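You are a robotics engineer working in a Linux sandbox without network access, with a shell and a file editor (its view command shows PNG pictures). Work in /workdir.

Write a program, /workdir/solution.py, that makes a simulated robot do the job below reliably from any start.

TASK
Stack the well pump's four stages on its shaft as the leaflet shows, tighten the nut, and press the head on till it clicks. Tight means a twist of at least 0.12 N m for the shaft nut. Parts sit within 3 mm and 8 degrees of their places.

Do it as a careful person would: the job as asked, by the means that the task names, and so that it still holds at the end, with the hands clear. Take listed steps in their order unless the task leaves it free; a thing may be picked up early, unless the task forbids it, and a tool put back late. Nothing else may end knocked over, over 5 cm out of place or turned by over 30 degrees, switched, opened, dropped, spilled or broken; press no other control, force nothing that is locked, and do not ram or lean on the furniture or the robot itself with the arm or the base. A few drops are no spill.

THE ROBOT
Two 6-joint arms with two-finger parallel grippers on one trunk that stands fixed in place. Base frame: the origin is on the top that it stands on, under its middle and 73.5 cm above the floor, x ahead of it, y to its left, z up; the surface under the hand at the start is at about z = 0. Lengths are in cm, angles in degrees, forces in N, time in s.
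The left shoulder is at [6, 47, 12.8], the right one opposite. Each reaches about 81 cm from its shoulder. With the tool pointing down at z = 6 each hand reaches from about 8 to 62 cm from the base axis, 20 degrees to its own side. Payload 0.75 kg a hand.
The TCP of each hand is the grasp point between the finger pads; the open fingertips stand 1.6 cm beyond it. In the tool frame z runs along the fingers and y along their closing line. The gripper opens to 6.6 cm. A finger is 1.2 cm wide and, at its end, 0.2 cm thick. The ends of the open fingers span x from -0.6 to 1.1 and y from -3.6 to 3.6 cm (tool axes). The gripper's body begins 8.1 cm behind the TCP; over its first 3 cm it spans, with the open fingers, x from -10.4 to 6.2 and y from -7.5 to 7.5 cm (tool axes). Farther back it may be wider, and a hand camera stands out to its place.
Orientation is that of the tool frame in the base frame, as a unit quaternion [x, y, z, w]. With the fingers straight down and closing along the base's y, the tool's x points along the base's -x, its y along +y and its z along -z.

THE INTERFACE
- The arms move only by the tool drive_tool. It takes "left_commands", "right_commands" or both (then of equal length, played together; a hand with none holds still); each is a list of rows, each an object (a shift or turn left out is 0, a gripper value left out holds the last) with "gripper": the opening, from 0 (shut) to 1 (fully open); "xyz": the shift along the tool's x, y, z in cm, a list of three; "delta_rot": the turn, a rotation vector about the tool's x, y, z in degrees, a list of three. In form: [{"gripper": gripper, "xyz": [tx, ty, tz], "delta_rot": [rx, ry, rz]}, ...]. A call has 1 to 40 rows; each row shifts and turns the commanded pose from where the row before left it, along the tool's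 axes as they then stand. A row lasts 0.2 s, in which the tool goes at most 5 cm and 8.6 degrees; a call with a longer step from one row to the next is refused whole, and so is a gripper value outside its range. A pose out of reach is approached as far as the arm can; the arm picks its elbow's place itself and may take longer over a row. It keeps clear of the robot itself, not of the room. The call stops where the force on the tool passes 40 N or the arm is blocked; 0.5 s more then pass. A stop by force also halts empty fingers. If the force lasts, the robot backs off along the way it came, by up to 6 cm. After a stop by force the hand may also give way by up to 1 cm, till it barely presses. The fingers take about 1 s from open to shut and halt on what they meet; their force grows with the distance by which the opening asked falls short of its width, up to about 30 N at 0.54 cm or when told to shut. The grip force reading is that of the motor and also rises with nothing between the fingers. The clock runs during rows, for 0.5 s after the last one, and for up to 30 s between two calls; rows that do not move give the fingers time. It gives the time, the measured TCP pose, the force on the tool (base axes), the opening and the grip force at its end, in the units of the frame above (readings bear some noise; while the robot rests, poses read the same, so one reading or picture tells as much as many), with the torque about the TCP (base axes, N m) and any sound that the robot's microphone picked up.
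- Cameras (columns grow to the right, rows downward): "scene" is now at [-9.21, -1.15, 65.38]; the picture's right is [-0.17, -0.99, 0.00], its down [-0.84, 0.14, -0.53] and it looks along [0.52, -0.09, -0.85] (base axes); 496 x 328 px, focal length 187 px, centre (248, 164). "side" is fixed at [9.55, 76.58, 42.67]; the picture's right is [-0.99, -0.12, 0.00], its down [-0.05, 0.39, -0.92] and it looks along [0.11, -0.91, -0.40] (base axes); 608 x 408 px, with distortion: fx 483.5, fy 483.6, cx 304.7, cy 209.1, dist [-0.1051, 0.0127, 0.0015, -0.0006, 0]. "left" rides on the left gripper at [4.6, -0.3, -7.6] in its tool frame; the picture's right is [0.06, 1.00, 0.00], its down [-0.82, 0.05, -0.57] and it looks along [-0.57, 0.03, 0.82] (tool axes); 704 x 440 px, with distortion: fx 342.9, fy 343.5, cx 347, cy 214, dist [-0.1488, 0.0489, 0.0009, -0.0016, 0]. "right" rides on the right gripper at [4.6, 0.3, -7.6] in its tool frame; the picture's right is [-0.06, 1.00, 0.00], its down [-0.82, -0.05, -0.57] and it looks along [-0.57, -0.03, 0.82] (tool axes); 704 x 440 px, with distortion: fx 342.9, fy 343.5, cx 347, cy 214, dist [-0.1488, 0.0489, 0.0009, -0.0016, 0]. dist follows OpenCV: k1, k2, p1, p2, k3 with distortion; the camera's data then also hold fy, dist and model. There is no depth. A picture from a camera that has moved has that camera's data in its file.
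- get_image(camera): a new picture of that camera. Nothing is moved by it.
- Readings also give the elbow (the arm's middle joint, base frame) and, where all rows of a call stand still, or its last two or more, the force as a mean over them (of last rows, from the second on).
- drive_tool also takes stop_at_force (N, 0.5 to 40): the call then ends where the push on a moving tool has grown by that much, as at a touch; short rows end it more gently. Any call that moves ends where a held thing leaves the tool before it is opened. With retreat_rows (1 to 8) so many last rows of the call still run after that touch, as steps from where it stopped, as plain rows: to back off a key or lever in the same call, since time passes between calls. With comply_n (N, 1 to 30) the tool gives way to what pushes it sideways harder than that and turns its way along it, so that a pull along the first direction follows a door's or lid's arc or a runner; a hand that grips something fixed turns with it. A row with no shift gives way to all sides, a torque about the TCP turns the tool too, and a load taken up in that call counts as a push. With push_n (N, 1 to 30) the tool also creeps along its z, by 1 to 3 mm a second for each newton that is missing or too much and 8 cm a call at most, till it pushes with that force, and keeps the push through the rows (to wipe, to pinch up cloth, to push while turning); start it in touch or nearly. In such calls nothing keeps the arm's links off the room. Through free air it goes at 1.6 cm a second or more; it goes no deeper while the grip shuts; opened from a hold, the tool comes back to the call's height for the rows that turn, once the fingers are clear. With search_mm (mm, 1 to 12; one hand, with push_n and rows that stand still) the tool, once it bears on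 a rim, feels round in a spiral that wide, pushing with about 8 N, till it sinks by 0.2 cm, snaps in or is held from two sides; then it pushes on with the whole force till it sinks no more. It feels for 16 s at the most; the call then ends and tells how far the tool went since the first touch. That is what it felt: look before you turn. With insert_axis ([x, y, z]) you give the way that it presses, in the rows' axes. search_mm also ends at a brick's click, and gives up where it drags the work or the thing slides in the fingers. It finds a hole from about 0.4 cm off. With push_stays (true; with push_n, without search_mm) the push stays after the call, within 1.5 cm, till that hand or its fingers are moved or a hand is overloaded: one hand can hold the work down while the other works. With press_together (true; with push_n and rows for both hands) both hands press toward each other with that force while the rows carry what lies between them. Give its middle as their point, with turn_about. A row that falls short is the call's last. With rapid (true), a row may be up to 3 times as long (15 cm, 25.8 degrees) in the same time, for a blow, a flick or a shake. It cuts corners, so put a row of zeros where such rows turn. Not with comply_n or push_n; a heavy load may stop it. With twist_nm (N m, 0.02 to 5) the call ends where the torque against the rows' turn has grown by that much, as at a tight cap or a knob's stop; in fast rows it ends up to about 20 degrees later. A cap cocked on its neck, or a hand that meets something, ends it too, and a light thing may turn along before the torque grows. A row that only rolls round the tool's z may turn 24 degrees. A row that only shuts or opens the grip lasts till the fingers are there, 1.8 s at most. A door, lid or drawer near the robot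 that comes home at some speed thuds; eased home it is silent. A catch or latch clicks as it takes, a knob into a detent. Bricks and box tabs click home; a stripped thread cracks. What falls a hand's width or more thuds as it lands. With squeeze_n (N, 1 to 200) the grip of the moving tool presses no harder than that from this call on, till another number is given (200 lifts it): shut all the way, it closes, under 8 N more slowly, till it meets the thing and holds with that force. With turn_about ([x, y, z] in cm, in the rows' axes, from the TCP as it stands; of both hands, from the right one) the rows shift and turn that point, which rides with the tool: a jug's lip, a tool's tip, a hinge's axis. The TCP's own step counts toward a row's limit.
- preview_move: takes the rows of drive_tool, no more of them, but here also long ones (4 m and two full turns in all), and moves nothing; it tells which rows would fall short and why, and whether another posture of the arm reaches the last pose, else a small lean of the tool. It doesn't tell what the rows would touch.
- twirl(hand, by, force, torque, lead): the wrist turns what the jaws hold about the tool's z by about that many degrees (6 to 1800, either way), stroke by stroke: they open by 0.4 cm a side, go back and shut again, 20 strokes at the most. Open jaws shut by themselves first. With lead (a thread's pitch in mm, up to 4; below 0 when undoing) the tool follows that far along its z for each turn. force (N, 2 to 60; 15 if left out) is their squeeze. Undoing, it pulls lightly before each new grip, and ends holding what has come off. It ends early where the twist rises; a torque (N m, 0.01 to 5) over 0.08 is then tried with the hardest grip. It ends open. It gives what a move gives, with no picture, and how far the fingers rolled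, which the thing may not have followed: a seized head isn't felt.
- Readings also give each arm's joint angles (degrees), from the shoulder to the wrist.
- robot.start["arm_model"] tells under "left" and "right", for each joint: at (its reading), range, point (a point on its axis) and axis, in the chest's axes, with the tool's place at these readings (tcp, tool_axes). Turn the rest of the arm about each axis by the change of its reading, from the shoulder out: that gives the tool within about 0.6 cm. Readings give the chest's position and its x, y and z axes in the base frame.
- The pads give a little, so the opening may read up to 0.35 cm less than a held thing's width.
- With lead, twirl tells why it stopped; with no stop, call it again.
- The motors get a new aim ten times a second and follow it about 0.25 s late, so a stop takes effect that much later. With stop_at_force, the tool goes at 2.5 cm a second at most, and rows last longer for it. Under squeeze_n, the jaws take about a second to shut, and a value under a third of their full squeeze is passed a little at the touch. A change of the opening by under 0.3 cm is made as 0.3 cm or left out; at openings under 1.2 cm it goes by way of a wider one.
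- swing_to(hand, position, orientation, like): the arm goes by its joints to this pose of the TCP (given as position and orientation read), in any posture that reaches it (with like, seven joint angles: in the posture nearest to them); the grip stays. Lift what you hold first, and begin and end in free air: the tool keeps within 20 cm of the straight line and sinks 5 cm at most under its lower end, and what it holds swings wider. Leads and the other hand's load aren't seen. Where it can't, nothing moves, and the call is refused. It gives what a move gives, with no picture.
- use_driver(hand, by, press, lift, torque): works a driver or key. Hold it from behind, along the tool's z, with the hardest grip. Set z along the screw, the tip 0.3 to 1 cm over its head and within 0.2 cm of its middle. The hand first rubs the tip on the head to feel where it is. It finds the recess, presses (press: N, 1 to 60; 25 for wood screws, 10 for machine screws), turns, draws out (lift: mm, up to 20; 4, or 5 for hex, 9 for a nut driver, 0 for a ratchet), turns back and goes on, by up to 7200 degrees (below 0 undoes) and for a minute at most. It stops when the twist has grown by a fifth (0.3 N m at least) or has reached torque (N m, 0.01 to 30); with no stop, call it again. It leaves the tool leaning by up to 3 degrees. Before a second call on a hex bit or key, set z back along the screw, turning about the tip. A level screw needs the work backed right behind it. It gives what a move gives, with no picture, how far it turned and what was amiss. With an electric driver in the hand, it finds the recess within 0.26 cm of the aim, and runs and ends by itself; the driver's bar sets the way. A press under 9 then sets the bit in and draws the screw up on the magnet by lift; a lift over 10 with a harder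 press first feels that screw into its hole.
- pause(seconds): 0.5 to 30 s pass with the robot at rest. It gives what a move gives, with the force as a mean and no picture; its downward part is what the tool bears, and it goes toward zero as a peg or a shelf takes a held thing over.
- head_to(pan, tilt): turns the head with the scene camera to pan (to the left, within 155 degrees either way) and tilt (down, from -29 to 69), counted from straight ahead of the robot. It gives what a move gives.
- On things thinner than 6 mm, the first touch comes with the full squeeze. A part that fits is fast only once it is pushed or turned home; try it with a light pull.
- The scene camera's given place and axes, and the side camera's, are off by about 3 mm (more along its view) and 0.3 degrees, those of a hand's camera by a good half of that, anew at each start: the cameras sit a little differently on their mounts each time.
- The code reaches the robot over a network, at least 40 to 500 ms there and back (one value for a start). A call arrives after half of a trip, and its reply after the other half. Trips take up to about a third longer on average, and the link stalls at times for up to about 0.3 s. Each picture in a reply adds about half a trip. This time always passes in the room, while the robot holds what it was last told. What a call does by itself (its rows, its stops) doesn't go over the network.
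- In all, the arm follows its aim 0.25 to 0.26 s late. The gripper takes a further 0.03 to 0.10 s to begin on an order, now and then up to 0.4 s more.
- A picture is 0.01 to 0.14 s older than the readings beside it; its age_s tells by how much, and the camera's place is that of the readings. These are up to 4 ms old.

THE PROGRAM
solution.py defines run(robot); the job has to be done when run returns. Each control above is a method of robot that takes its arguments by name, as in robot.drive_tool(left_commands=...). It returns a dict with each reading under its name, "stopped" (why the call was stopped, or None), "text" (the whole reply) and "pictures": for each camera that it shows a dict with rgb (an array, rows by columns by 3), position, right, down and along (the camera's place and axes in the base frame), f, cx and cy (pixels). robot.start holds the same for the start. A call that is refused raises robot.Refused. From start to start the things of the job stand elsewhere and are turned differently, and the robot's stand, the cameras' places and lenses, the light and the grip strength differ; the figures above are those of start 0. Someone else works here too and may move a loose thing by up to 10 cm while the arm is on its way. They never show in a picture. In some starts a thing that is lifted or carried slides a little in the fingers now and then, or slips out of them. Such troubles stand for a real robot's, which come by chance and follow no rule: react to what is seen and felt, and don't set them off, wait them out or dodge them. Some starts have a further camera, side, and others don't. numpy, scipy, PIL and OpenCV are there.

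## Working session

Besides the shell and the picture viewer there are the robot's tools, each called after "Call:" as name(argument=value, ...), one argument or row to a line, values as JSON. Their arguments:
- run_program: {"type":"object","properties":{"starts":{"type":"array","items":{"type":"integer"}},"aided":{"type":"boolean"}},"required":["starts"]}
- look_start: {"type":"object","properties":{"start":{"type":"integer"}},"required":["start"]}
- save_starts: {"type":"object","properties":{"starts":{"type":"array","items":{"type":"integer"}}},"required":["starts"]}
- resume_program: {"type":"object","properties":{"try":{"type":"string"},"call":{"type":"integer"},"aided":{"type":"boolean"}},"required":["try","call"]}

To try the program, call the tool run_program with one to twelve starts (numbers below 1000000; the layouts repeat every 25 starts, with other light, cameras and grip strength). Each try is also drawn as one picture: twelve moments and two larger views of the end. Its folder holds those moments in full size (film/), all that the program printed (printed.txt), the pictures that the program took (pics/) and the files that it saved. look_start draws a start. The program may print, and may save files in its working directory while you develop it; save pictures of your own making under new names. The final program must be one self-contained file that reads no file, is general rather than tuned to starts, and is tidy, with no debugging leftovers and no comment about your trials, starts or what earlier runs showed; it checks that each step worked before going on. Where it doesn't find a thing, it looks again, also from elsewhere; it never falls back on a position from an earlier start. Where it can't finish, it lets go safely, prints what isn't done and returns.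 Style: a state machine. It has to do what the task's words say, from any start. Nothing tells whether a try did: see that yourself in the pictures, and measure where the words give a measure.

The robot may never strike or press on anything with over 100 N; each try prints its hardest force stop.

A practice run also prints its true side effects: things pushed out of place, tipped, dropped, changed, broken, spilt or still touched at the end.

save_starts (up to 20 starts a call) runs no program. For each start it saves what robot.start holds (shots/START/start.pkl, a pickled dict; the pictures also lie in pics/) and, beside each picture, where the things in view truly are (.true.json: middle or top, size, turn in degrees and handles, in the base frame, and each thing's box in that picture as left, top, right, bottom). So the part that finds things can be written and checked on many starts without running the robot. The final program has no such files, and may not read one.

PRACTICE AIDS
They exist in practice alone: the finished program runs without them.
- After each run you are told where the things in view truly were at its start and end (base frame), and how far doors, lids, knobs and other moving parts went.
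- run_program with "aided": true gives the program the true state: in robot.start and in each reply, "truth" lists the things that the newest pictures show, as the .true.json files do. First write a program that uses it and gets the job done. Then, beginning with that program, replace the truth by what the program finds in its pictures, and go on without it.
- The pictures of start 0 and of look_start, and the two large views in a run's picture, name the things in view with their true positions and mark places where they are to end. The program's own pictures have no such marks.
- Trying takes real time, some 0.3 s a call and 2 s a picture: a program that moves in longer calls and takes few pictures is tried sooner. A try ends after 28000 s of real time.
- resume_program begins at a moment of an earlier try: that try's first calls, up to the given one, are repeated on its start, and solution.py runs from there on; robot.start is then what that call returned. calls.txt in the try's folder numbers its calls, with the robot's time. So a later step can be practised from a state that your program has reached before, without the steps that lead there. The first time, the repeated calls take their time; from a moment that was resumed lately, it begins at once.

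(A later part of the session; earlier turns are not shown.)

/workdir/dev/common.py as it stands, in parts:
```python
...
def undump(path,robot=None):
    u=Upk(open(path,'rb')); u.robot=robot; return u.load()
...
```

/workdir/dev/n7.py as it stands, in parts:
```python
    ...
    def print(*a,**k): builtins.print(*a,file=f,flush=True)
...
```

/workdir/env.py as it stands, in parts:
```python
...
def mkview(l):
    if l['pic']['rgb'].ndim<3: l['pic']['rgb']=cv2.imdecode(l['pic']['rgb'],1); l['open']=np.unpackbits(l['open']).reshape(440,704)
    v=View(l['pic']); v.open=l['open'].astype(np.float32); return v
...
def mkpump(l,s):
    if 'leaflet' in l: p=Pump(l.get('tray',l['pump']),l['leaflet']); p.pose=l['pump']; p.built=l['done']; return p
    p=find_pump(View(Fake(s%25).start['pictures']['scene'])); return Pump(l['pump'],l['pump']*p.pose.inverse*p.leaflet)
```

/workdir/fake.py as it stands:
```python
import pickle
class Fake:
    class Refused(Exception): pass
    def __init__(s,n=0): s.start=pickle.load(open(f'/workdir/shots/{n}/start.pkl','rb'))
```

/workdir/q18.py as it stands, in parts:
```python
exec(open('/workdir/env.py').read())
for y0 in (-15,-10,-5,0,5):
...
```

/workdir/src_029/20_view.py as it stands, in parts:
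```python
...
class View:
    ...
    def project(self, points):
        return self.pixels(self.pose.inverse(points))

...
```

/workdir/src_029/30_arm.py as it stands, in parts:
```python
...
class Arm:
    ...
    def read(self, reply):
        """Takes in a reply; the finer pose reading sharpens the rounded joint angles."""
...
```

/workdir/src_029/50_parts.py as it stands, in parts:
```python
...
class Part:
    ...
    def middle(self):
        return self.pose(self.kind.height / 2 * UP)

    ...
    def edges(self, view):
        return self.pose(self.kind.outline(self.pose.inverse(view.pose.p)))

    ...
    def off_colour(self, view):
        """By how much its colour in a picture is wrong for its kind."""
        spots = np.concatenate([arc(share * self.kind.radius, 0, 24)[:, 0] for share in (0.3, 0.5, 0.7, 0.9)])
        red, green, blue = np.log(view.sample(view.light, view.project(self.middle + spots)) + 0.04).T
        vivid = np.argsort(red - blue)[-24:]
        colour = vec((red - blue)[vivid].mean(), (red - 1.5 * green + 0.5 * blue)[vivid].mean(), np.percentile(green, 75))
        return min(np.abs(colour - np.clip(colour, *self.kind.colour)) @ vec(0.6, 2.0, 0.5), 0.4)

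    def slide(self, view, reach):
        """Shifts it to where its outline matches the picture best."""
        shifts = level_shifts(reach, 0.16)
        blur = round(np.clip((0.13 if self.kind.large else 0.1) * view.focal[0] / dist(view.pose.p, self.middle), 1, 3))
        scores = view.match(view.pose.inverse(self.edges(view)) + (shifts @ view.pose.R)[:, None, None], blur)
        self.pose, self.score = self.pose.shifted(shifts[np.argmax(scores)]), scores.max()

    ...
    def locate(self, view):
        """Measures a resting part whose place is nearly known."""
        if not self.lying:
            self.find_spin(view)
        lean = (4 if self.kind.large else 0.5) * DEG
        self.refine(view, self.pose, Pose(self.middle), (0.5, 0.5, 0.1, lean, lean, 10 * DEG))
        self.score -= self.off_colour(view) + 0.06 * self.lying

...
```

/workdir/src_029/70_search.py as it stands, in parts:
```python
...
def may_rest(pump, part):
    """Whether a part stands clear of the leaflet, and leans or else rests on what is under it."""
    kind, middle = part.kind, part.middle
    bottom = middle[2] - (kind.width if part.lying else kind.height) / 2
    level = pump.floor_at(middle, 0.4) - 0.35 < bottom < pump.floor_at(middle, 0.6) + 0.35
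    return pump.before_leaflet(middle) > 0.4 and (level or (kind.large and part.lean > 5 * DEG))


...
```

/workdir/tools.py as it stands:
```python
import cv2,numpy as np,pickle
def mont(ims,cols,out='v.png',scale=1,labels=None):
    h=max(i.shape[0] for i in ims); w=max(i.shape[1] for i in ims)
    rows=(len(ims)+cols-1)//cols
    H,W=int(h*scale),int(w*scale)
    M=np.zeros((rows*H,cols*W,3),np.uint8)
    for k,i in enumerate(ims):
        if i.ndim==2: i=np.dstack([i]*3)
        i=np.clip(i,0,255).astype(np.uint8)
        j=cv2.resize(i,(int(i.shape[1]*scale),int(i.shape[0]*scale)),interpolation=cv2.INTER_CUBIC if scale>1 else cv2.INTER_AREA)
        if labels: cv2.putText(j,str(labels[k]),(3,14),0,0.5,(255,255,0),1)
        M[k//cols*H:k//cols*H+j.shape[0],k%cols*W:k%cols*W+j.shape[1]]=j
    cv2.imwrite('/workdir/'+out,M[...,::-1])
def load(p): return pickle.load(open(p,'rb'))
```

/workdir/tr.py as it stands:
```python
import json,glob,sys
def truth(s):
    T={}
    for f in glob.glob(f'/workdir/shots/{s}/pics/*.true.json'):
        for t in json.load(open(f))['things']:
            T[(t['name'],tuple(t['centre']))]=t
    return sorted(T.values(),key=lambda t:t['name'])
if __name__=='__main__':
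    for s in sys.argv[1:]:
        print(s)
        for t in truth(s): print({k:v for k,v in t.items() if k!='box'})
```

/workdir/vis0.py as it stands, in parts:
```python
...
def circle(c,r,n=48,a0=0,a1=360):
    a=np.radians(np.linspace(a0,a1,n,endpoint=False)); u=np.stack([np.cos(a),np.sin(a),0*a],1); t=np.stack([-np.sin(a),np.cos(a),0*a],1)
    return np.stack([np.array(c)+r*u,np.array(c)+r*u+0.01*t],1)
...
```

Call:
run_program(
  starts=[202,204,205,206,208,212,213,215,217,219,221,222],
)

```text
start 202: the program ran to its end; ended at 1038 s after 573 calls; force stops 0; side effects: none; picture: runs/029_start202/film.png
truly, at the start (base frame, cm): stage impeller middle [25.2, 4.0, 2.4], turned -90.0 degrees; steel spacer middle [44.1, -7.8, 1.8], turned -15.0 degrees; stage diffuser middle [15.6, -30.4, 1.4], turned -164.0 degrees; stage impeller middle [25.2, 13.2, 2.4], turned -78.0 degrees; steel spacer middle [49.5, -6.5, 1.8], turned 88.0 degrees; stage diffuser middle [24.0, -14.8, 2.6], turned 126.0 degrees; stage impeller middle [34.4, 4.0, 2.4], turned -66.0 degrees; steel spacer middle [53.5, -3.3, 0.8], turned -93.0 degrees; stage diffuser middle [34.1, -29.0, 2.6], turned -127.0 degrees; stage impeller middle [34.4, 13.2, 2.4], turned -54.0 degrees; steel spacer middle [41.4, 18.9, 1.8], turned -109.0 degrees; stage diffuser middle [37.9, -43.1, 2.6], turned -57.0 degrees; bronze bush middle [20.3, 26.4, 2.0], turned 48.0 degrees; bearing spider middle [48.6, -17.4, 2.5], turned 49.0 degrees; shaft washer middle [32.2, 21.5, 2.1], turned -90.0 degrees; shaft nut middle [25.3, -27.2, 2.0], turned -115.0 degrees
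truly, at the end (base frame, cm): stage impeller middle [35.3, -9.9, 8.7], turned -89.0 degrees; steel spacer middle [35.3, -9.9, 7.5], turned -73.0 degrees; stage diffuser middle [35.4, -9.9, 13.7], turned -145.0 degrees; stage impeller middle [35.3, -9.9, 6.3], turned -88.0 degrees; steel spacer middle [35.3, -9.9, 9.8], turned 86.0 degrees; stage diffuser middle [35.3, -9.9, 6.6], turned 142.0 degrees; stage impeller middle [35.4, -9.9, 11.0], turned -90.0 degrees; steel spacer middle [35.3, -9.9, 14.6], turned -153.0 degrees; stage diffuser middle [35.4, -9.9, 11.3], turned -109.0 degrees; stage impeller middle [35.3, -9.9, 13.4], turned -92.0 degrees; steel spacer middle [35.3, -10.0, 12.2], turned -179.0 degrees; stage diffuser middle [35.4, -9.9, 9.0], turned -1.0 degrees; bronze bush middle [35.3, -9.9, 16.0], turned 0.0 degrees; bearing spider middle [35.3, -9.9, 16.0], turned 58.0 degrees; shaft washer middle [35.3, -9.9, 16.8], turned -134.0 degrees; shaft nut middle [35.3, -9.9, 17.7], turned -134.0 degrees
END done 16 real 3150 []

start 204: the program ran to its end; ended at 1101 s after 519 calls; force stops 0; side effects: none; picture: runs/029_start204/film.png
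truly, at the start (base frame, cm): stage impeller middle [25.2, 14.0, 2.4], turned -90.0 degrees; steel spacer middle [50.1, 21.8, 1.8], turned 165.0 degrees; stage diffuser middle [19.3, 5.5, 2.6], turned -32.0 degrees; stage impeller middle [25.2, 23.2, 2.4], turned -78.0 degrees; steel spacer middle [46.7, -0.1, 1.8], turned 31.0 degrees; stage diffuser middle [29.4, -27.5, 2.6], turned -41.0 degrees; stage impeller middle [34.4, 14.0, 2.4], turned -66.0 degrees; steel spacer middle [43.9, 3.8, 1.8], turned -135.0 degrees; stage diffuser middle [36.5, -17.7, 2.6], turned 112.0 degrees; stage impeller middle [34.4, 23.2, 2.4], turned -54.0 degrees; steel spacer middle [39.3, 38.7, 1.8], turned -20.0 degrees; stage diffuser middle [43.3, -32.4, 2.6], turned 161.0 degrees; bronze bush middle [21.1, 38.9, 2.0], turned 127.0 degrees; bearing spider middle [45.6, -6.5, 2.5], turned -172.0 degrees; shaft washer middle [32.2, 31.5, 2.1], turned -90.0 degrees; shaft nut middle [26.7, -14.0, 2.0], turned 70.0 degrees
truly, at the end (base frame, cm): stage impeller middle [35.2, 0.0, 6.3], turned -90.0 degrees; steel spacer middle [35.2, 0.0, 9.9], turned 133.0 degrees; stage diffuser middle [35.2, 0.0, 6.6], turned -78.0 degrees; stage impeller middle [35.2, 0.0, 13.5], turned -89.0 degrees; stage diffuser middle [35.2, 0.0, 13.7], turned -7.0 degrees; stage impeller middle [35.2, 0.0, 8.7], turned -91.0 degrees; steel spacer middle [35.2, 0.0, 12.3], turned -106.0 degrees; stage diffuser middle [35.2, 0.0, 9.0], turned 136.0 degrees; stage impeller middle [35.3, 0.0, 11.1], turned -91.0 degrees; steel spacer middle [35.2, 0.0, 14.6], turned -101.0 degrees; stage diffuser middle [35.2, 0.0, 11.3], turned -163.0 degrees; bronze bush middle [35.2, 0.0, 16.0], turned -162.0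 degrees; bearing spider middle [35.2, 0.0, 16.0], turned 173.0 degrees; shaft washer middle [35.3, 0.0, 16.9], turned -129.0 degrees; shaft nut middle [35.2, 0.0, 17.8], turned 93.0 degrees; discharge head middle [35.2, 0.0, 18.8], turned -89.0 degrees
END done 16 real 3091 []

start 205: the program ran to its end; ended at 1075 s after 589 calls; force stops 0; side effects: none; picture: runs/029_start205/film.png
truly, at the start (base frame, cm): stage impeller middle [25.2, 4.0, 2.4], turned -90.0 degrees; steel spacer middle [47.8, -8.1, 1.8], turned -123.0 degrees; stage diffuser middle [15.9, -32.8, 2.0], turned -40.0 degrees; stage impeller middle [25.2, 13.2, 2.4], turned -78.0 degrees; steel spacer middle [48.4, -1.2, 1.8], turned -116.0 degrees; stage diffuser middle [25.4, -49.8, 2.6], turned -133.0 degrees; stage impeller middle [34.4, 4.0, 2.4], turned -66.0 degrees; steel spacer middle [51.2, 4.8, 1.8], turned -33.0 degrees; stage diffuser middle [32.1, -22.4, 2.6], turned -31.0 degrees; stage impeller middle [34.4, 13.2, 2.4], turned -54.0 degrees; steel spacer middle [39.1, 23.8, 1.8], turned 50.0 degrees; stage diffuser middle [48.7, -39.8, 2.6], turned -133.0 degrees; bronze bush middle [15.8, 22.7, 0.8], turned 130.0 degrees; bearing spider middle [46.9, -28.2, 2.5], turned 95.0 degrees; shaft washer middle [32.2, 21.5, 2.1], turned -90.0 degrees; shaft nut middle [22.8, -16.4, 2.0], turned 19.0 degrees
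truly, at the end (base frame, cm): stage impeller middle [35.3, -10.0, 13.5], turned -89.0 degrees; steel spacer middle [35.3, -9.9, 9.9], turned -120.0 degrees; stage diffuser middle [35.2, -10.0, 13.7], turned -65.0 degrees; stage impeller middle [35.3, -10.0, 8.7], turned -90.0 degrees; steel spacer middle [35.3, -10.0, 7.5], turned -120.0 degrees; stage diffuser middle [35.3, -10.0, 9.0], turned -72.0 degrees; stage impeller middle [35.3, -10.0, 11.1], turned -90.0 degrees; steel spacer middle [35.2, -10.0, 12.3], turned -48.0 degrees; stage diffuser middle [35.3, -10.0, 11.3], turned -31.0 degrees; stage impeller middle [35.3, -10.0, 6.3], turned -90.0 degrees; steel spacer middle [35.3, -10.0, 14.6], turned -51.0 degrees; stage diffuser middle [35.3, -10.0, 6.6], turned -126.0 degrees; bronze bush middle [35.2, -10.0, 16.0], turned 88.0 degrees; bearing spider middle [35.2, -10.0, 16.0], turned 110.0 degrees; shaft washer middle [35.2, -10.0, 16.9], turned -126.0 degrees; shaft nut middle [35.3, -10.0, 17.8], turned -119.0 degrees
END done 16 real 3056 ['10spa/inspect: it is not where it was', '11dif/pick: the fingers met something beside it', '14was/hang_washer: it does not go over the tip']

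start 206: the program ran to its end; ended at 87 s after 100 calls; force stops 0; side effects: none; picture: runs/029_start206/film.png
truly, at the start (base frame, cm): stage impeller middle [25.2, 19.0, 2.4], turned -90.0 degrees; steel spacer middle [51.0, -1.0, 1.8], turned -87.0 degrees; stage diffuser middle [14.8, -4.9, 1.4], turned 124.0 degrees; stage impeller middle [25.2, 28.2, 2.4], turned -78.0 degrees; steel spacer middle [48.1, 12.3, 1.8], turned -126.0 degrees; stage diffuser middle [25.5, -32.9, 2.6], turned 53.0 degrees; stage impeller middle [34.4, 19.0, 2.4], turned -66.0 degrees; steel spacer middle [47.4, 22.7, 1.8], turned -65.0 degrees; stage diffuser middle [35.7, -32.5, 2.6], turned 117.0 degrees; stage impeller middle [34.4, 28.2, 2.4], turned -54.0 degrees; steel spacer middle [39.8, 43.1, 1.8], turned -153.0 degrees; stage diffuser middle [34.5, -10.1, 2.6], turned 15.0 degrees; bronze bush middle [19.5, 43.7, 2.0], turned 163.0 degrees; bearing spider middle [45.5, -4.0, 2.5], turned -93.0 degrees; shaft washer middle [32.2, 36.5, 2.1], turned -90.0 degrees; shaft nut middle [19.8, 3.5, 2.0], turned -175.0 degrees
truly, at the end (base frame, cm): stage impeller middle [25.2, 19.0, 2.4], turned -90.0 degrees; steel spacer middle [51.0, -1.0, 1.8], turned -87.0 degrees; stage diffuser middle [14.8, -4.9, 1.4], turned 124.0 degrees; stage impeller middle [25.2, 28.2, 2.4], turned -78.0 degrees; steel spacer middle [48.1, 12.3, 1.8], turned -126.0 degrees; stage diffuser middle [25.5, -32.9, 2.6], turned 53.0 degrees; stage impeller middle [34.4, 19.0, 2.4], turned -66.0 degrees; steel spacer middle [47.4, 22.7, 1.8], turned -65.0 degrees; stage diffuser middle [35.7, -32.5, 2.6], turned 117.0 degrees; stage impeller middle [34.4, 28.2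, 2.4], turned -54.0 degrees; steel spacer middle [39.8, 43.1, 1.8], turned -153.0 degrees; stage diffuser middle [34.5, -10.1, 2.6], turned 15.0 degrees; bronze bush middle [19.5, 43.7, 2.0], turned 163.0 degrees; bearing spider middle [45.5, -4.0, 2.5], turned -93.0 degrees; shaft washer middle [32.2, 36.5, 2.1], turned -90.0 degrees; shaft nut middle [19.8, 3.5, 2.0], turned -175.0 degrees
END done 0 real 97 ['0imp/seek_pump: the pump was not found', '0imp/seek_pump: the pump was not found', '0imp/seek_pump: the pump was not found', '0imp/seek_pump: the pump was not found', '0imp/seek_pump: the pump was not found', '0imp/seek_pump: the pump was not found', '0imp/seek_pump: the pump was not found', '0imp

start 208: the program ran to its end; ended at 2387 s after 1174 calls; force stops 0; side effects: none; picture: runs/029_start208/film.png
truly, at the start (base frame, cm): stage impeller middle [25.2, 14.0, 2.4], turned -90.0 degrees; steel spacer middle [48.5, 10.0, 1.8], turned -95.0 degrees; stage diffuser middle [25.0, 3.8, 2.6], turned 171.0 degrees; stage impeller middle [25.2, 23.2, 2.4], turned -78.0 degrees; steel spacer middle [44.0, -8.5, 1.8], turned 122.0 degrees; stage diffuser middle [19.4, -25.0, 2.6], turned 162.0 degrees; stage impeller middle [34.4, 14.0, 2.4], turned -66.0 degrees; steel spacer middle [46.0, 1.4, 1.8], turned -85.0 degrees; stage diffuser middle [36.7, -19.0, 2.6], turned -133.0 degrees; stage impeller middle [34.4, 23.2, 2.4], turned -54.0 degrees; steel spacer middle [40.9, 38.3, 1.8], turned 38.0 degrees; stage diffuser middle [37.0, -28.8, 2.6], turned -101.0 degrees; bronze bush middle [15.4, 28.0, 0.8], turned 81.0 degrees; bearing spider middle [47.8, -18.9, 2.5], turned -140.0 degrees; shaft washer middle [32.2, 31.5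, 2.1], turned -90.0 degrees; shaft nut middle [29.1, -19.8, 2.0], turned 112.0 degrees
truly, at the end (base frame, cm): stage impeller middle [35.2, 0.0, 6.3], turned -89.0 degrees; steel spacer middle [35.2, 0.0, 9.8], turned -106.0 degrees; stage diffuser middle [35.2, 0.0, 6.6], turned -157.0 degrees; stage impeller middle [35.3, -0.1, 13.4], turned -91.0 degrees; steel spacer middle [35.2, -0.1, 7.5], turned 151.0 degrees; stage diffuser middle [35.3, 0.0, 11.4], turned 150.0 degrees; stage impeller middle [35.2, -0.1, 8.7], turned -89.0 degrees; steel spacer middle [35.3, 0.0, 12.2], turned -54.0 degrees; stage diffuser middle [35.3, 0.0, 9.0], turned -118.0 degrees; stage impeller middle [35.3, 0.0, 11.0], turned -90.0 degrees; steel spacer middle [40.9, 38.3, 1.8], turned 38.0 degrees; stage diffuser middle [37.0, -28.8, 2.6], turned -101.0 degrees; bronze bush middle [15.4, 28.0, 0.8], turned 81.0 degrees; bearing spider middle [47.8, -18.9, 2.5], turned -140.0 degrees; shaft washer middle [32.2, 31.5, 2.1], turned -90.0 degrees; shaft nut middle [29.1, -19.8, 2.0], turned 112.0 degrees
END done 10 real 3946 ['2dif/inspect: it is not where it was', '7spa/inspect: it is not where it was', '7spa/inspect: it is not where it was', '7spa/inspect: it is not where it was', '10spa/survey: it was not found', '10spa/survey: it was not found', '10spa/survey: it was not found', '10spa/survey: it was not found', '10

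start 212: the program ran to its end; ended at 1201 s after 537 calls; force stops 0; side effects: none; picture: runs/029_start212/film.png
truly, at the start (base frame, cm): stage impeller middle [25.2, 14.0, 2.4], turned -90.0 degrees; steel spacer middle [42.0, 12.6, 1.8], turned 33.0 degrees; stage diffuser middle [24.3, -37.6, 2.6], turned 171.0 degrees; stage impeller middle [25.2, 23.2, 2.4], turned -78.0 degrees; steel spacer middle [47.6, 12.7, 1.8], turned -178.0 degrees; stage diffuser middle [23.8, -2.1, 2.6], turned -165.0 degrees; stage impeller middle [34.4, 14.0, 2.4], turned -66.0 degrees; steel spacer middle [48.6, 9.3, 1.8], turned -112.0 degrees; stage diffuser middle [42.8, -35.5, 2.6], turned 171.0 degrees; stage impeller middle [34.4, 23.2, 2.4], turned -54.0 degrees; steel spacer middle [48.0, 26.1, 1.8], turned 37.0 degrees; stage diffuser middle [34.2, -14.9, 2.6], turned -51.0 degrees; bronze bush middle [22.9, 34.5, 2.0], turned -169.0 degrees; bearing spider middle [47.2, -6.2, 2.5], turned -83.0 degrees; shaft washer middle [32.2, 31.5, 2.1], turned -90.0 degrees; shaft nut middle [24.0, -25.4, 2.0], turned 140.0 degrees
truly, at the end (base frame, cm): stage impeller middle [35.2, 0.0, 6.3], turned -90.0 degrees; steel spacer middle [35.2, 0.0, 12.2], turned 12.0 degrees; stage diffuser middle [35.2, -0.1, 13.7], turned -174.0 degrees; stage impeller middle [35.2, 0.0, 13.4], turned -97.0 degrees; steel spacer middle [35.2, 0.0, 7.5], turned -165.0 degrees; stage diffuser middle [35.2, 0.0, 6.6], turned -117.0 degrees; stage impeller middle [35.2, 0.0, 8.7], turned -90.0 degrees; steel spacer middle [35.2, 0.0, 14.6], turned -131.0 degrees; stage diffuser middle [35.2, 0.0, 11.3], turned -147.0 degrees; stage impeller middle [35.2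, 0.0, 11.0], turned -92.0 degrees; steel spacer middle [35.2, 0.0, 9.8], turned 7.0 degrees; stage diffuser middle [35.2, 0.0, 9.0], turned -68.0 degrees; bronze bush middle [35.2, 0.0, 15.9], turned 158.0 degrees; bearing spider middle [35.2, -0.1, 16.0], turned -82.0 degrees; shaft washer middle [35.2, 0.0, 16.8], turned -148.0 degrees; shaft nut middle [35.2, 0.0, 17.7], turned 85.0 degrees
END done 16 real 3250 []

start 213: the program ran to its end; ended at 1182 s after 575 calls; force stops 0; side effects: none; picture: runs/029_start213/film.png
truly, at the start (base frame, cm): stage impeller middle [25.2, 14.0, 2.4], turned -90.0 degrees; steel spacer middle [42.1, 20.4, 1.8], turned -173.0 degrees; stage diffuser middle [24.0, -5.4, 2.6], turned 101.0 degrees; stage impeller middle [25.2, 23.2, 2.4], turned -78.0 degrees; steel spacer middle [47.5, 5.0, 1.8], turned -77.0 degrees; stage diffuser middle [16.1, -15.8, 2.0], turned -65.0 degrees; stage impeller middle [34.4, 14.0, 2.4], turned -66.0 degrees; steel spacer middle [51.2, 7.9, 1.8], turned 174.0 degrees; stage diffuser middle [43.6, -25.1, 2.6], turned -154.0 degrees; stage impeller middle [34.4, 23.2, 2.4], turned -54.0 degrees; steel spacer middle [31.3, 36.3, 1.8], turned 126.0 degrees; stage diffuser middle [34.4, -23.2, 2.6], turned -90.0 degrees; bronze bush middle [19.0, 25.5, 2.0], turned 21.0 degrees; bearing spider middle [47.3, -10.0, 2.5], turned -50.0 degrees; shaft washer middle [32.2, 31.5, 2.1], turned -90.0 degrees; shaft nut middle [23.7, -20.5, 2.0], turned 0.0 degrees
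truly, at the end (base frame, cm): stage impeller middle [35.2, -0.1, 6.3], turned -89.0 degrees; steel spacer middle [35.2, -0.1, 7.5], turned 129.0 degrees; stage diffuser middle [35.3, 0.0, 6.6], turned 142.0 degrees; stage impeller middle [35.2, -0.1, 13.4], turned -91.0 degrees; steel spacer middle [35.3, -0.1, 14.6], turned -92.0 degrees; stage diffuser middle [35.3, -0.1, 13.7], turned -30.0 degrees; stage impeller middle [35.2, -0.1, 8.7], turned -89.0 degrees; steel spacer middle [35.3, -0.1, 12.2], turned 161.0 degrees; stage diffuser middle [35.3, -0.1, 9.0], turned -103.0 degrees; stage impeller middle [35.3, -0.1, 11.0], turned -90.0 degrees; steel spacer middle [35.2, -0.1, 9.8], turned 110.0 degrees; stage diffuser middle [35.3, -0.1, 11.3], turned -79.0 degrees; bronze bush middle [35.3, -0.1, 16.0], turned 46.0 degrees; bearing spider middle [35.3, -0.1, 16.0], turned -32.0 degrees; shaft washer middle [35.3, -0.1, 16.8], turned -127.0 degrees; shaft nut middle [35.2, -0.1, 17.7], turned 30.0 degrees
END done 16 real 3180 []

start 215: the program ran to its end; ended at 1164 s after 593 calls; force stops 0; side effects: none; picture: runs/029_start215/film.png
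truly, at the start (base frame, cm): stage impeller middle [25.2, 14.0, 2.4], turned -90.0 degrees; steel spacer middle [50.5, -10.6, 1.8], turned -95.0 degrees; stage diffuser middle [16.4, -5.7, 2.1], turned 60.0 degrees; stage impeller middle [25.2, 23.2, 2.4], turned -78.0 degrees; steel spacer middle [49.4, 21.1, 1.8], turned 57.0 degrees; stage diffuser middle [24.9, 6.5, 2.6], turned -92.0 degrees; stage impeller middle [34.4, 14.0, 2.4], turned -66.0 degrees; steel spacer middle [41.4, 21.0, 1.8], turned 154.0 degrees; stage diffuser middle [40.1, -36.9, 2.6], turned -140.0 degrees; stage impeller middle [34.4, 23.2, 2.4], turned -54.0 degrees; steel spacer middle [40.6, 31.4, 1.8], turned 65.0 degrees; stage diffuser middle [36.0, -13.3, 2.6], turned 177.0 degrees; bronze bush middle [16.1, 34.1, 0.8], turned -27.0 degrees; bearing spider middle [46.7, -2.3, 2.5], turned -95.0 degrees; shaft washer middle [32.2, 31.5, 2.1], turned -90.0 degrees; shaft nut middle [25.8, -33.2, 2.0], turned 17.0 degrees
truly, at the end (base frame, cm): stage impeller middle [35.2, 0.0, 6.3], turned -91.0 degrees; steel spacer middle [35.3, 0.1, 14.6], turned -77.0 degrees; stage diffuser middle [35.3, 0.1, 13.7], turned 152.0 degrees; stage impeller middle [35.3, 0.0, 13.5], turned -92.0 degrees; steel spacer middle [35.3, 0.1, 7.5], turned 13.0 degrees; stage diffuser middle [35.3, 0.1, 6.6], turned -122.0 degrees; stage impeller middle [35.2, 0.1, 8.7], turned -91.0 degrees; steel spacer middle [35.3, 0.1, 9.9], turned 124.0 degrees; stage diffuser middle [35.3, 0.1, 11.3], turned -125.0 degrees; stage impeller middle [35.3, 0.0, 11.1], turned -89.0 degrees; steel spacer middle [35.3, 0.0, 12.3], turned 33.0 degrees; stage diffuser middle [35.3, 0.1, 9.0], turned 172.0 degrees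; bronze bush middle [35.3, 0.1, 16.0], turned 88.0 degrees; bearing spider middle [35.3, 0.1, 16.0], turned -128.0 degrees; shaft washer middle [35.3, 0.0, 16.9], turned -126.0 degrees; shaft nut middle [35.2, 0.0, 17.8], turned -91.0 degrees
END done 16 real 3163 []

start 217: the program ran to its end; ended at 1162 s after 625 calls; force stops 0; side effects: none; picture: runs/029_start217/film.png
truly, at the start (base frame, cm): stage impeller middle [25.2, 4.0, 2.4], turned -90.0 degrees; steel spacer middle [42.4, 5.4, 1.8], turned 76.0 degrees; stage diffuser middle [22.2, -24.5, 2.6], turned -15.0 degrees; stage impeller middle [25.2, 13.2, 2.4], turned -78.0 degrees; steel spacer middle [47.5, 8.8, 1.8], turned 75.0 degrees; stage diffuser middle [24.1, -15.0, 2.6], turned -36.0 degrees; stage impeller middle [34.4, 4.0, 2.4], turned -66.0 degrees; steel spacer middle [43.4, 9.8, 1.8], turned 151.0 degrees; stage diffuser middle [35.6, -22.8, 2.6], turned -40.0 degrees; stage impeller middle [34.4, 13.2, 2.4], turned -54.0 degrees; steel spacer middle [43.9, 21.1, 1.8], turned 31.0 degrees; stage diffuser middle [34.4, -33.2, 2.6], turned -90.0 degrees; bronze bush middle [20.8, 28.5, 2.0], turned 158.0 degrees; bearing spider middle [47.6, -5.5, 2.5], turned -152.0 degrees; shaft washer middle [32.2, 21.5, 2.1], turned -90.0 degrees; shaft nut middle [27.0, -46.9, 2.0], turned -139.0 degrees
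truly, at the end (base frame, cm): stage impeller middle [35.3, -9.9, 13.4], turned -92.0 degrees; steel spacer middle [35.3, -9.9, 7.5], turned 60.0 degrees; stage diffuser middle [35.3, -9.9, 11.4], turned -25.0 degrees; stage impeller middle [35.3, -9.9, 8.7], turned -90.0 degrees; steel spacer middle [35.3, -9.9, 14.6], turned 25.0 degrees; stage diffuser middle [35.3, -9.9, 6.6], turned -22.0 degrees; stage impeller middle [35.3, -10.0, 11.0], turned -91.0 degrees; steel spacer middle [35.3, -9.9, 9.8], turned 136.0 degrees; stage diffuser middle [35.3, -9.9, 9.0], turned -42.0 degrees; stage impeller middle [35.3, -9.9, 6.3], turned -91.0 degrees; steel spacer middle [35.3, -9.9, 12.2], turned -19.0 degrees; stage diffuser middle [35.3, -9.9, 13.8], turned -15.0 degrees; bronze bush middle [35.3, -9.9, 16.0], turned 110.0 degrees; bearing spider middle [35.3, -9.9, 16.1], turned -157.0 degrees; shaft washer middle [35.2, -10.0, 16.8], turned -135.0 degrees; shaft nut middle [35.3, -9.9, 17.7], turned -148.0 degrees
END done 16 real 3479 ['8dif/carry: the right arm was stopped: stopped in row 10 (right hand): the held th', '11dif/check: it is not home', '16hea/carry: the right arm was stopped: stopped in row 6 (right hand): the held thi']

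start 219: the program ran to its end; ended at 1183 s after 603 calls; force stops 0; side effects: none; picture: runs/029_start219/film.png
truly, at the start (base frame, cm): stage impeller middle [25.2, 19.0, 2.4], turned -90.0 degrees; steel spacer middle [49.0, -2.3, 1.8], turned 42.0 degrees; stage diffuser middle [16.9, 10.6, 2.1], turned 139.0 degrees; stage impeller middle [25.2, 28.2, 2.4], turned -78.0 degrees; steel spacer middle [45.2, 15.4, 1.8], turned -119.0 degrees; stage diffuser middle [22.1, -8.4, 2.6], turned 121.0 degrees; stage impeller middle [34.4, 19.0, 2.4], turned -66.0 degrees; steel spacer middle [50.9, 2.9, 1.8], turned 35.0 degrees; stage diffuser middle [36.1, -7.5, 2.6], turned 8.0 degrees; stage impeller middle [34.4, 28.2, 2.4], turned -54.0 degrees; steel spacer middle [38.8, 34.5, 1.8], turned 35.0 degrees; stage diffuser middle [35.3, -22.3, 2.6], turned -54.0 degrees; bronze bush middle [15.7, 30.0, 0.8], turned -175.0 degrees; bearing spider middle [44.7, -9.5, 2.5], turned -90.0 degrees; shaft washer middle [32.2, 36.5, 2.1], turned -90.0 degrees; shaft nut middle [22.7, 0.8, 2.0], turned 74.0 degrees
truly, at the end (base frame, cm): stage impeller middle [35.2, 4.9, 6.3], turned -90.0 degrees; steel spacer middle [35.2, 4.9, 14.6], turned 3.0 degrees; stage diffuser middle [35.2, 4.9, 9.0], turned -160.0 degrees; stage impeller middle [35.2, 4.9, 11.0], turned -93.0 degrees; steel spacer middle [35.2, 4.9, 7.5], turned -120.0 degrees; stage diffuser middle [35.2, 4.9, 6.6], turned 170.0 degrees; stage impeller middle [35.2, 4.9, 8.7], turned -90.0 degrees; steel spacer middle [35.2, 4.9, 12.2], turned 13.0 degrees; stage diffuser middle [35.2, 4.9, 11.3], turned 5.0 degrees; stage impeller middle [35.2, 4.9, 13.4], turned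 -97.0 degrees; steel spacer middle [35.2, 4.9, 9.8], turned 4.0 degrees; stage diffuser middle [35.2, 4.9, 13.7], turned -17.0 degrees; bronze bush middle [35.2, 4.9, 15.9], turned -150.0 degrees; bearing spider middle [35.2, 4.9, 16.0], turned -76.0 degrees; shaft washer middle [35.2, 4.9, 16.8], turned -130.0 degrees; shaft nut middle [35.2, 4.9, 17.7], turned 130.0 degrees
END done 16 real 3406 ['0imp/lower: it does not go down the shaft']

start 221: the program ran to its end; ended at 1001 s after 547 calls; force stops 0; side effects: none; picture: runs/029_start221/film.png
truly, at the start (base frame, cm): stage impeller middle [25.2, 4.0, 2.4], turned -90.0 degrees; steel spacer middle [43.1, -5.5, 1.8], turned -116.0 degrees; stage diffuser middle [19.6, -9.6, 2.6], turned 72.0 degrees; stage impeller middle [25.2, 13.2, 2.4], turned -78.0 degrees; steel spacer middle [41.4, 5.3, 1.8], turned 158.0 degrees; stage diffuser middle [24.4, -47.9, 2.6], turned -77.0 degrees; stage impeller middle [34.4, 4.0, 2.4], turned -66.0 degrees; steel spacer middle [49.7, -20.1, 1.8], turned -89.0 degrees; stage diffuser middle [43.6, -45.2, 2.6], turned 139.0 degrees; stage impeller middle [34.4, 13.2, 2.4], turned -54.0 degrees; steel spacer middle [41.0, 13.7, 1.8], turned -135.0 degrees; stage diffuser middle [35.6, -28.2, 2.6], turned 70.0 degrees; bronze bush middle [22.6, 19.0, 2.0], turned -134.0 degrees; bearing spider middle [44.7, -24.5, 2.5], turned -90.0 degrees; shaft washer middle [32.2, 21.5, 2.1], turned -90.0 degrees; shaft nut middle [26.8, -15.6, 2.0], turned 157.0 degrees
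truly, at the end (base frame, cm): stage impeller middle [35.3, -9.9, 13.4], turned -98.0 degrees; steel spacer middle [35.3, -9.9, 12.2], turned 145.0 degrees; stage diffuser middle [35.4, -9.8, 13.7], turned 57.0 degrees; stage impeller middle [35.3, -9.9, 8.7], turned -87.0 degrees; steel spacer middle [35.3, -9.9, 7.5], turned 159.0 degrees; stage diffuser middle [35.3, -9.8, 11.3], turned -11.0 degrees; stage impeller middle [35.3, -9.9, 11.0], turned -94.0 degrees; steel spacer middle [35.3, -9.9, 9.8], turned -57.0 degrees; stage diffuser middle [35.3, -9.9, 6.6], turned 138.0 degrees; stage impeller middle [35.3, -9.9, 6.3], turned -90.0 degrees; steel spacer middle [35.3, -9.9, 14.6], turned -161.0 degrees; stage diffuser middle [35.3, -9.8, 9.0], turned 71.0 degrees; bronze bush middle [35.3, -9.9, 15.9], turned -178.0 degrees; bearing spider middle [35.3, -9.9, 16.0], turned -78.0 degrees; shaft washer middle [35.3, -9.9, 16.8], turned -169.0 degrees; shaft nut middle [35.3, -9.9, 17.7], turned 114.0 degrees
END done 16 real 3076 []

start 222: the program ran to its end; ended at 1018 s after 555 calls; force stops 0; side effects: none; picture: runs/029_start222/film.png
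truly, at the start (base frame, cm): stage impeller middle [25.2, -1.0, 2.4], turned -90.0 degrees; steel spacer middle [50.9, -10.5, 1.8], turned 96.0 degrees; stage diffuser middle [15.9, -36.4, 2.0], turned 165.0 degrees; stage impeller middle [25.2, 8.2, 2.4], turned -78.0 degrees; steel spacer middle [50.4, -14.7, 1.8], turned -169.0 degrees; stage diffuser middle [25.2, -38.2, 2.6], turned -90.0 degrees; stage impeller middle [34.4, -1.0, 2.4], turned -66.0 degrees; steel spacer middle [51.0, -5.0, 1.8], turned -9.0 degrees; stage diffuser middle [36.2, -28.0, 2.6], turned -115.0 degrees; stage impeller middle [34.4, 8.2, 2.4], turned -54.0 degrees; steel spacer middle [34.3, 19.9, 1.8], turned -155.0 degrees; stage diffuser middle [49.1, -38.8, 2.6], turned 172.0 degrees; bronze bush middle [16.4, 19.1, 0.8], turned -133.0 degrees; bearing spider middle [44.7, -29.5, 2.5], turned -90.0 degrees; shaft washer middle [32.2, 16.5, 2.1], turned -90.0 degrees; shaft nut middle [24.6, -46.4, 2.0], turned -165.0 degrees
truly, at the end (base frame, cm): stage impeller middle [35.3, -15.0, 13.4], turned -94.0 degrees; steel spacer middle [35.3, -14.9, 9.8], turned 113.0 degrees; stage diffuser middle [35.3, -14.9, 13.8], turned 85.0 degrees; stage impeller middle [35.3, -15.0, 8.7], turned -87.0 degrees; steel spacer middle [35.3, -15.0, 7.5], turned -171.0 degrees; stage diffuser middle [35.3, -14.9, 11.4], turned -73.0 degrees; stage impeller middle [35.3, -15.0, 11.0], turned -91.0 degrees; steel spacer middle [35.3, -15.0, 12.2], turned -10.0 degrees; stage diffuser middle [35.3, -14.9, 9.0], turned -99.0 degrees; stage impeller middle [35.3, -15.0, 6.3], turned -90.0 degrees; steel spacer middle [35.3, -15.0, 14.6], turned 176.0 degrees; stage diffuser middle [35.3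, -14.9, 6.6], turned -132.0 degrees; bronze bush middle [35.2, -15.0, 16.0], turned -166.0 degrees; bearing spider middle [35.3, -14.9, 16.1], turned -77.0 degrees; shaft washer middle [35.2, -15.0, 16.8], turned 3.0 degrees; shaft nut middle [35.3, -15.0, 17.7], turned -130.0 degrees
END done 16 real 3144 []
```

```bash
cd /workdir; ls runs/029_start206/ runs/029_start206/pics | head -30; head -20 runs/029_start206/log.txt; grep -n "" runs/029_start208/log.txt | grep -E "survey|examine|Step|looks" | cut -c1-420 | head -70
```

```text
runs/029_start206/:
calls.txt
ck_0010_recover_0.pkl
ck_0020_recover_0.pkl
ck_0030_recover_0.pkl
ck_0040_recover_0.pkl
ck_0050_recover_0.pkl
ck_0060_recover_0.pkl
ck_0070_recover_0.pkl
ck_0080_recover_0.pkl
ck_0090_recover_0.pkl
film
film.png
log.pkl
log.txt
pics
printed.txt
solution.py

runs/029_start206/pics:
000_left.json
000_left.png
000_right.json
000_right.png
000_scene.json
000_scene.png
000_side.json
000_side.png
007_scene.json
007_scene.png
[0] t=0 real=0 clear_view 0
[4] t=6 real=5 seek_pump 0
Step 1, impeller: the pump was not found
[10] t=0 real=11 recover 0
[10] t=0 real=11 clear_view 0
[14] t=15 real=14 seek_pump 0
Step 1, impeller: the pump was not found
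[20] t=0 real=20 recover 0
[20] t=0 real=20 clear_view 0
[24] t=23 real=23 seek_pump 0
Step 1, impeller: the pump was not found
[30] t=0 real=30 recover 0
[30] t=0 real=30 clear_view 0
[34] t=32 real=33 seek_pump 0
Step 1, impeller: the pump was not found
[40] t=0 real=41 recover 0
[40] t=0 real=41 clear_view 0
[44] t=40 real=44 seek_pump 0
Step 1, impeller: the pump was not found
[50] t=0 real=50 recover 0
5:[31] t=0 real=77 survey 0
6:    examine spa(44.7,-7.9,1.8)0.52 -> spa(44.5,-7.9,1.8)0.74 
7:    spa(44.5,-7.9,1.8)0.74 imp(35.0,23.8,2.3)0.90 imp(35.0,14.6,2.4)0.90 imp(25.8,14.6,2.4)0.89 imp(25.8,23.8,2.4)0.89 dif(37.3,-18.4,2.5)0.78 dif(25.5,4.6,2.5)0.78 dif(37.6,-28.2,2.5)0.78 spi(48.3,-18.3,2.5)0.70 hea(48.7,-31.7,3.1)0.64 dif(19.9,-24.4,2.7)0.60 bus(16.0,28.6,0.7)0.91 spa(41.5,38.9,1.8)0.87 nut(29.6,-19.1,2.0)0.87 was(32.8,32.1,2.1)0.91 spa(49.1,10.6,1.8)0.55 spa(46.5,2.1,1.8)0.55 looks 23
10:    examine imp(25.8,14.6,2.4)0.89 -> imp(25.7,14.7,2.4)0.81 
36:    examine spa(44.5,-7.9,1.8)0.74 -> spa(44.5,-7.8,1.7)0.58 
63:    examine dif(25.5,4.6,2.5)0.78 -> 
64:Step 3, diffuser: it is not where it was
66:[136] t=0 real=414 survey 2
67:    imp(35.0,23.8,2.3)0.90 imp(35.0,14.6,2.4)0.90 imp(25.8,23.8,2.4)0.89 dif(37.3,-18.4,2.5)0.78 dif(37.6,-28.2,2.5)0.78 spi(48.3,-18.3,2.5)0.70 hea(48.7,-31.7,3.1)0.64 dif(19.9,-24.4,2.7)0.60 dif(24.7,-1.6,2.5)0.58 bus(16.0,28.6,0.7)0.91 spa(41.5,38.9,1.8)0.87 nut(29.6,-19.1,2.0)0.87 was(32.8,32.1,2.1)0.91 spa(46.6,2.0,1.8)0.58 spa(49.1,10.6,1.8)0.55 looks 24
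70:    examine dif(24.7,-1.6,2.5)0.58 -> dif(24.6,-1.8,2.5)0.69 
96:    examine imp(35.0,14.6,2.4)0.90 -> imp(35.0,14.6,2.4)0.86 
120:    examine spa(49.1,10.6,1.8)0.55 -> spa(49.1,10.5,1.8)0.55 
144:    examine dif(37.3,-18.4,2.5)0.78 -> dif(37.2,-18.3,2.5)0.68 
169:    examine imp(35.0,23.8,2.3)0.90 -> imp(35.0,23.8,2.4)0.85 
192:    examine spa(41.5,38.9,1.8)0.87 -> 
193:Step 8, spacer: it is not where it was
195:[266] t=0 real=1111 survey 7
196:    imp(25.8,23.8,2.4)0.89 dif(37.6,-28.2,2.5)0.78 spi(48.3,-18.3,2.5)0.70 hea(48.7,-31.7,3.1)0.64 dif(19.9,-24.4,2.7)0.60 bus(16.0,28.6,0.7)0.91 nut(29.6,-19.1,2.0)0.87 spa(41.5,38.9,1.8)0.78 was(32.8,32.1,2.1)0.91 spa(46.6,2.0,1.8)0.58 looks 25
199:    examine spa(41.5,38.9,1.8)0.78 -> 
200:Step 8, spacer: it is not where it was
202:[270] t=0 real=1127 survey 7
203:    imp(25.8,23.8,2.4)0.89 dif(37.6,-28.2,2.5)0.78 spi(48.3,-18.3,2.5)0.70 hea(48.7,-31.7,3.1)0.64 dif(19.9,-24.4,2.7)0.60 bus(16.0,28.6,0.7)0.91 nut(29.6,-19.1,2.0)0.87 spa(41.5,38.9,1.8)0.84 was(32.8,32.1,2.1)0.91 spa(46.6,2.0,1.8)0.58 looks 26
206:    examine spa(41.5,38.9,1.8)0.84 -> bus(41.1,38.9,2.0)0.37 
207:Step 8, spacer: it is not where it was
209:[274] t=0 real=1151 survey 7
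210:    examine spaL(34.5,15.7,2.6)0.41 -> 
211:    bus(41.1,38.9,2.0)0.37 imp(25.8,23.9,2.4)0.89 dif(37.6,-28.1,2.5)0.79 spi(48.3,-18.3,2.5)0.77 hea(48.6,-31.7,3.1)0.69 dif(19.9,-24.4,2.6)0.64 nut(29.6,-19.2,2.0)0.91 bus(16.0,28.6,0.7)0.91 was(32.8,32.1,2.1)0.92 spa(46.5,1.9,1.8)0.58 looks 63
214:    examine spa(46.5,1.9,1.8)0.58 -> spa(46.5,1.9,1.7)0.56 
236:    examine dif(19.9,-24.4,2.6)0.64 -> dif(19.9,-24.4,2.5)0.62 
258:    examine imp(25.8,23.9,2.4)0.89 -> imp(25.8,23.8,2.3)0.86 
279:[420] t=0 real=1856 survey 10
280:    examine spaL(25.0,24.8,2.6)0.36 -> 
281:Step 11, spacer: it was not found
282:    bus(41.1,38.9,2.0)0.37 dif(37.5,-28.1,2.5)0.79 spi(48.3,-18.3,2.5)0.77 hea(48.6,-31.7,3.2)0.71 nut(29.6,-19.2,2.0)0.92 bus(16.0,28.6,0.7)0.91 was(32.8,32.1,2.1)0.92 looks 97
283:[491] t=0 real=2065 survey 10
284:Step 11, spacer: it was not found
285:    bus(41.1,38.9,2.0)0.37 dif(37.6,-28.1,2.5)0.81 spi(48.3,-18.3,2.5)0.77 hea(48.6,-31.7,3.3)0.73 nut(29.6,-19.2,2.0)0.92 bus(16.0,28.6,0.7)0.91 was(32.8,32.1,2.1)0.92 bus(34.6,15.5,2.6)0.33 looks 132
286:[565] t=0 real=2262 survey 10
287:    examine spaL(24.6,24.3,2.6)0.34 -> 
288:Step 11, spacer: it was not found
289:    bus(41.1,38.9,2.0)0.37 dif(37.6,-28.1,2.5)0.81 spi(48.3,-18.3,2.5)0.78 hea(48.6,-31.7,3.2)0.76 nut(29.6,-19.2,2.0)0.92 bus(16.0,28.6,0.7)0.91 was(32.8,32.1,2.1)0.92 busL(33.9,24.3,2.7)0.41 bus(34.6,15.5,2.6)0.33 looks 166
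290:[637] t=0 real=2452 survey 10
291:    examine spaL(24.8,23.9,2.6)0.35 -> 
292:Step 11, spacer: it was not found
293:    bus(41.1,38.9,2.0)0.37 dif(37.5,-28.2,2.5)0.83 spi(48.3,-18.3,2.5)0.78 hea(48.6,-31.7,3.2)0.76 nut(29.6,-19.2,2.0)0.92 bus(16.0,28.6,0.7)0.91 was(32.8,32.1,2.1)0.92 busL(33.9,24.3,2.7)0.41 bus(34.6,15.5,2.6)0.33 looks 201
294:[711] t=0 real=2655 survey 10
295:    examine spaL(24.5,23.3,2.6)0.34 -> 
296:    examine spaL(26.4,24.9,2.6)0.34 -> 
297:Step 11, spacer: it was not found
298:    bus(41.1,38.9,2.0)0.37 dif(37.5,-28.2,2.5)0.83 spi(48.3,-18.3,2.5)0.78 hea(48.6,-31.7,3.2)0.76 nut(29.6,-19.2,2.0)0.92 bus(16.0,28.6,0.7)0.91 was(32.8,32.1,2.1)0.92 busL(33.9,24.3,2.7)0.41 busL(25.5,15.7,2.7)0.34 bus(34.6,15.5,2.6)0.33 looks 239
299:[791] t=0 real=2892 survey 10
300:    examine spaL(24.7,24.4,2.6)0.33 -> 
301:Step 11, spacer: it was not found
302:    bus(41.1,38.9,2.0)0.37 dif(37.5,-28.2,2.5)0.83 spi(48.3,-18.3,2.5)0.78 hea(48.6,-31.7,3.2)0.76 nut(29.6,-19.2,2.0)0.92 bus(16.0,28.6,0.7)0.91 was(32.8,32.1,2.1)0.92 busL(33.9,24.3,2.7)0.41 busL(34.0,15.3,2.7)0.34 busL(25.5,15.7,2.7)0.34 looks 274
303:[865] t=0 real=3089 survey 10
304:    examine spaL(26.0,24.9,2.6)0.37 -> 
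305:    examine spaL(35.3,13.5,2.6)0.33 -> 
306:Step 11, spacer: it was not found
307:    bus(41.1,38.9,2.0)0.37 dif(37.5,-28.2,2.5)0.83 spi(48.3,-18.3,2.5)0.78 hea(48.6,-31.7,3.2)0.76 nut(29.6,-19.2,2.0)0.92 bus(16.0,28.6,0.7)0.91 was(32.8,32.1,2.1)0.92 busL(33.9,24.3,2.7)0.41 busL(34.0,15.3,2.7)0.34 busL(25.5,15.7,2.7)0.34 looks 310
308:[943] t=0 real=3294 survey 10
309:Step 11, spacer: it was not found
310:    bus(41.1,38.9,2.0)0.37 dif(37.5,-28.2,2.5)0.83 spi(48.3,-18.3,2.5)0.78 hea(48.6,-31.7,3.2)0.76 nut(29.6,-19.2,2.0)0.92 bus(16.0,28.6,0.7)0.91 was(32.8,32.1,2.1)0.92 busL(33.9,24.3,2.7)0.41 busL(34.0,15.3,2.7)0.34 busL(25.5,15.7,2.7)0.34 looks 346
311:[1019] t=0 real=3491 survey 10
312:    examine spaL(25.7,25.0,2.6)0.38 -> 
313:Step 11, spacer: it was not found
314:    bus(41.1,38.9,2.0)0.37 dif(37.5,-28.2,2.5)0.83 spi(48.3,-18.3,2.5)0.78 hea(48.6,-31.7,3.2)0.76 nut(29.6,-19.2,2.0)0.92 bus(16.0,28.6,0.7)0.91 was(32.9,32.1,2.1)0.92 nutL(31.3,-19.2,1.9)0.64 busL(33.9,24.3,2.7)0.41 busL(34.0,15.3,2.7)0.34 busL(25.5,15.7,2.7)0.34 looks 380
315:[1091] t=0 real=3707 survey 10
316:    examine spaL(24.7,24.1,2.6)0.38 -> 
317:    examine spaL(35.5,13.5,2.6)0.36 -> 
318:    examine spaL(51.9,-33.8,2.0)0.59 -> 
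```

```bash
cd /workdir && cat > q19.py <<'E'
exec(open('/workdir/env.py').read())
from PIL import Image
L=undump('runs/029_start208/log.pkl')
ls=[l for l in L if l['state']=='inspect' and l['done']==7][:3]
ims=[]
for l in ls:
    v=mkview(l); P=l['part']; im=v.rgb.copy()
    for p in v.project(P.edges(v)[:,0]): cv2.circle(im,tuple(int(x) for x in p),1,(255,0,0),-1)
    ims.append(im)
    pump=mkpump(l,208); Q=Part(P.kind,P.pose); Q.slide(v,1.0); s=Q.score; Q.locate(v); print(l['n'],P.middle.round(2),Q.middle.round(2),s,Q.score,Q.off_colour(v),may_rest(pump,Q))
sc=np.asarray(Image.open('runs/029_start206/pics/007_scene.png').convert('RGB').resize((704,440)))
Image.fromarray(np.concatenate([np.concatenate(ims[:2],1),np.concatenate([ims[2],sc],1)],0)).save('v.png')
E
python3 q19.py
```

```text
266 [41.48 38.89  1.81] [41.52 38.9   1.76] 0.4470619313857135 0.33881785827524535 0.20858847856521603 True
270 [41.48 38.92  1.81] [41.51 38.91  1.78] 0.41474000145407286 0.33929441704469565 0.21042264461517332 True
274 [41.54 38.89  1.83] [41.45 38.89  1.81] 0.44237033058615294 0.3018867193951327 0.20044829607009887 True
```

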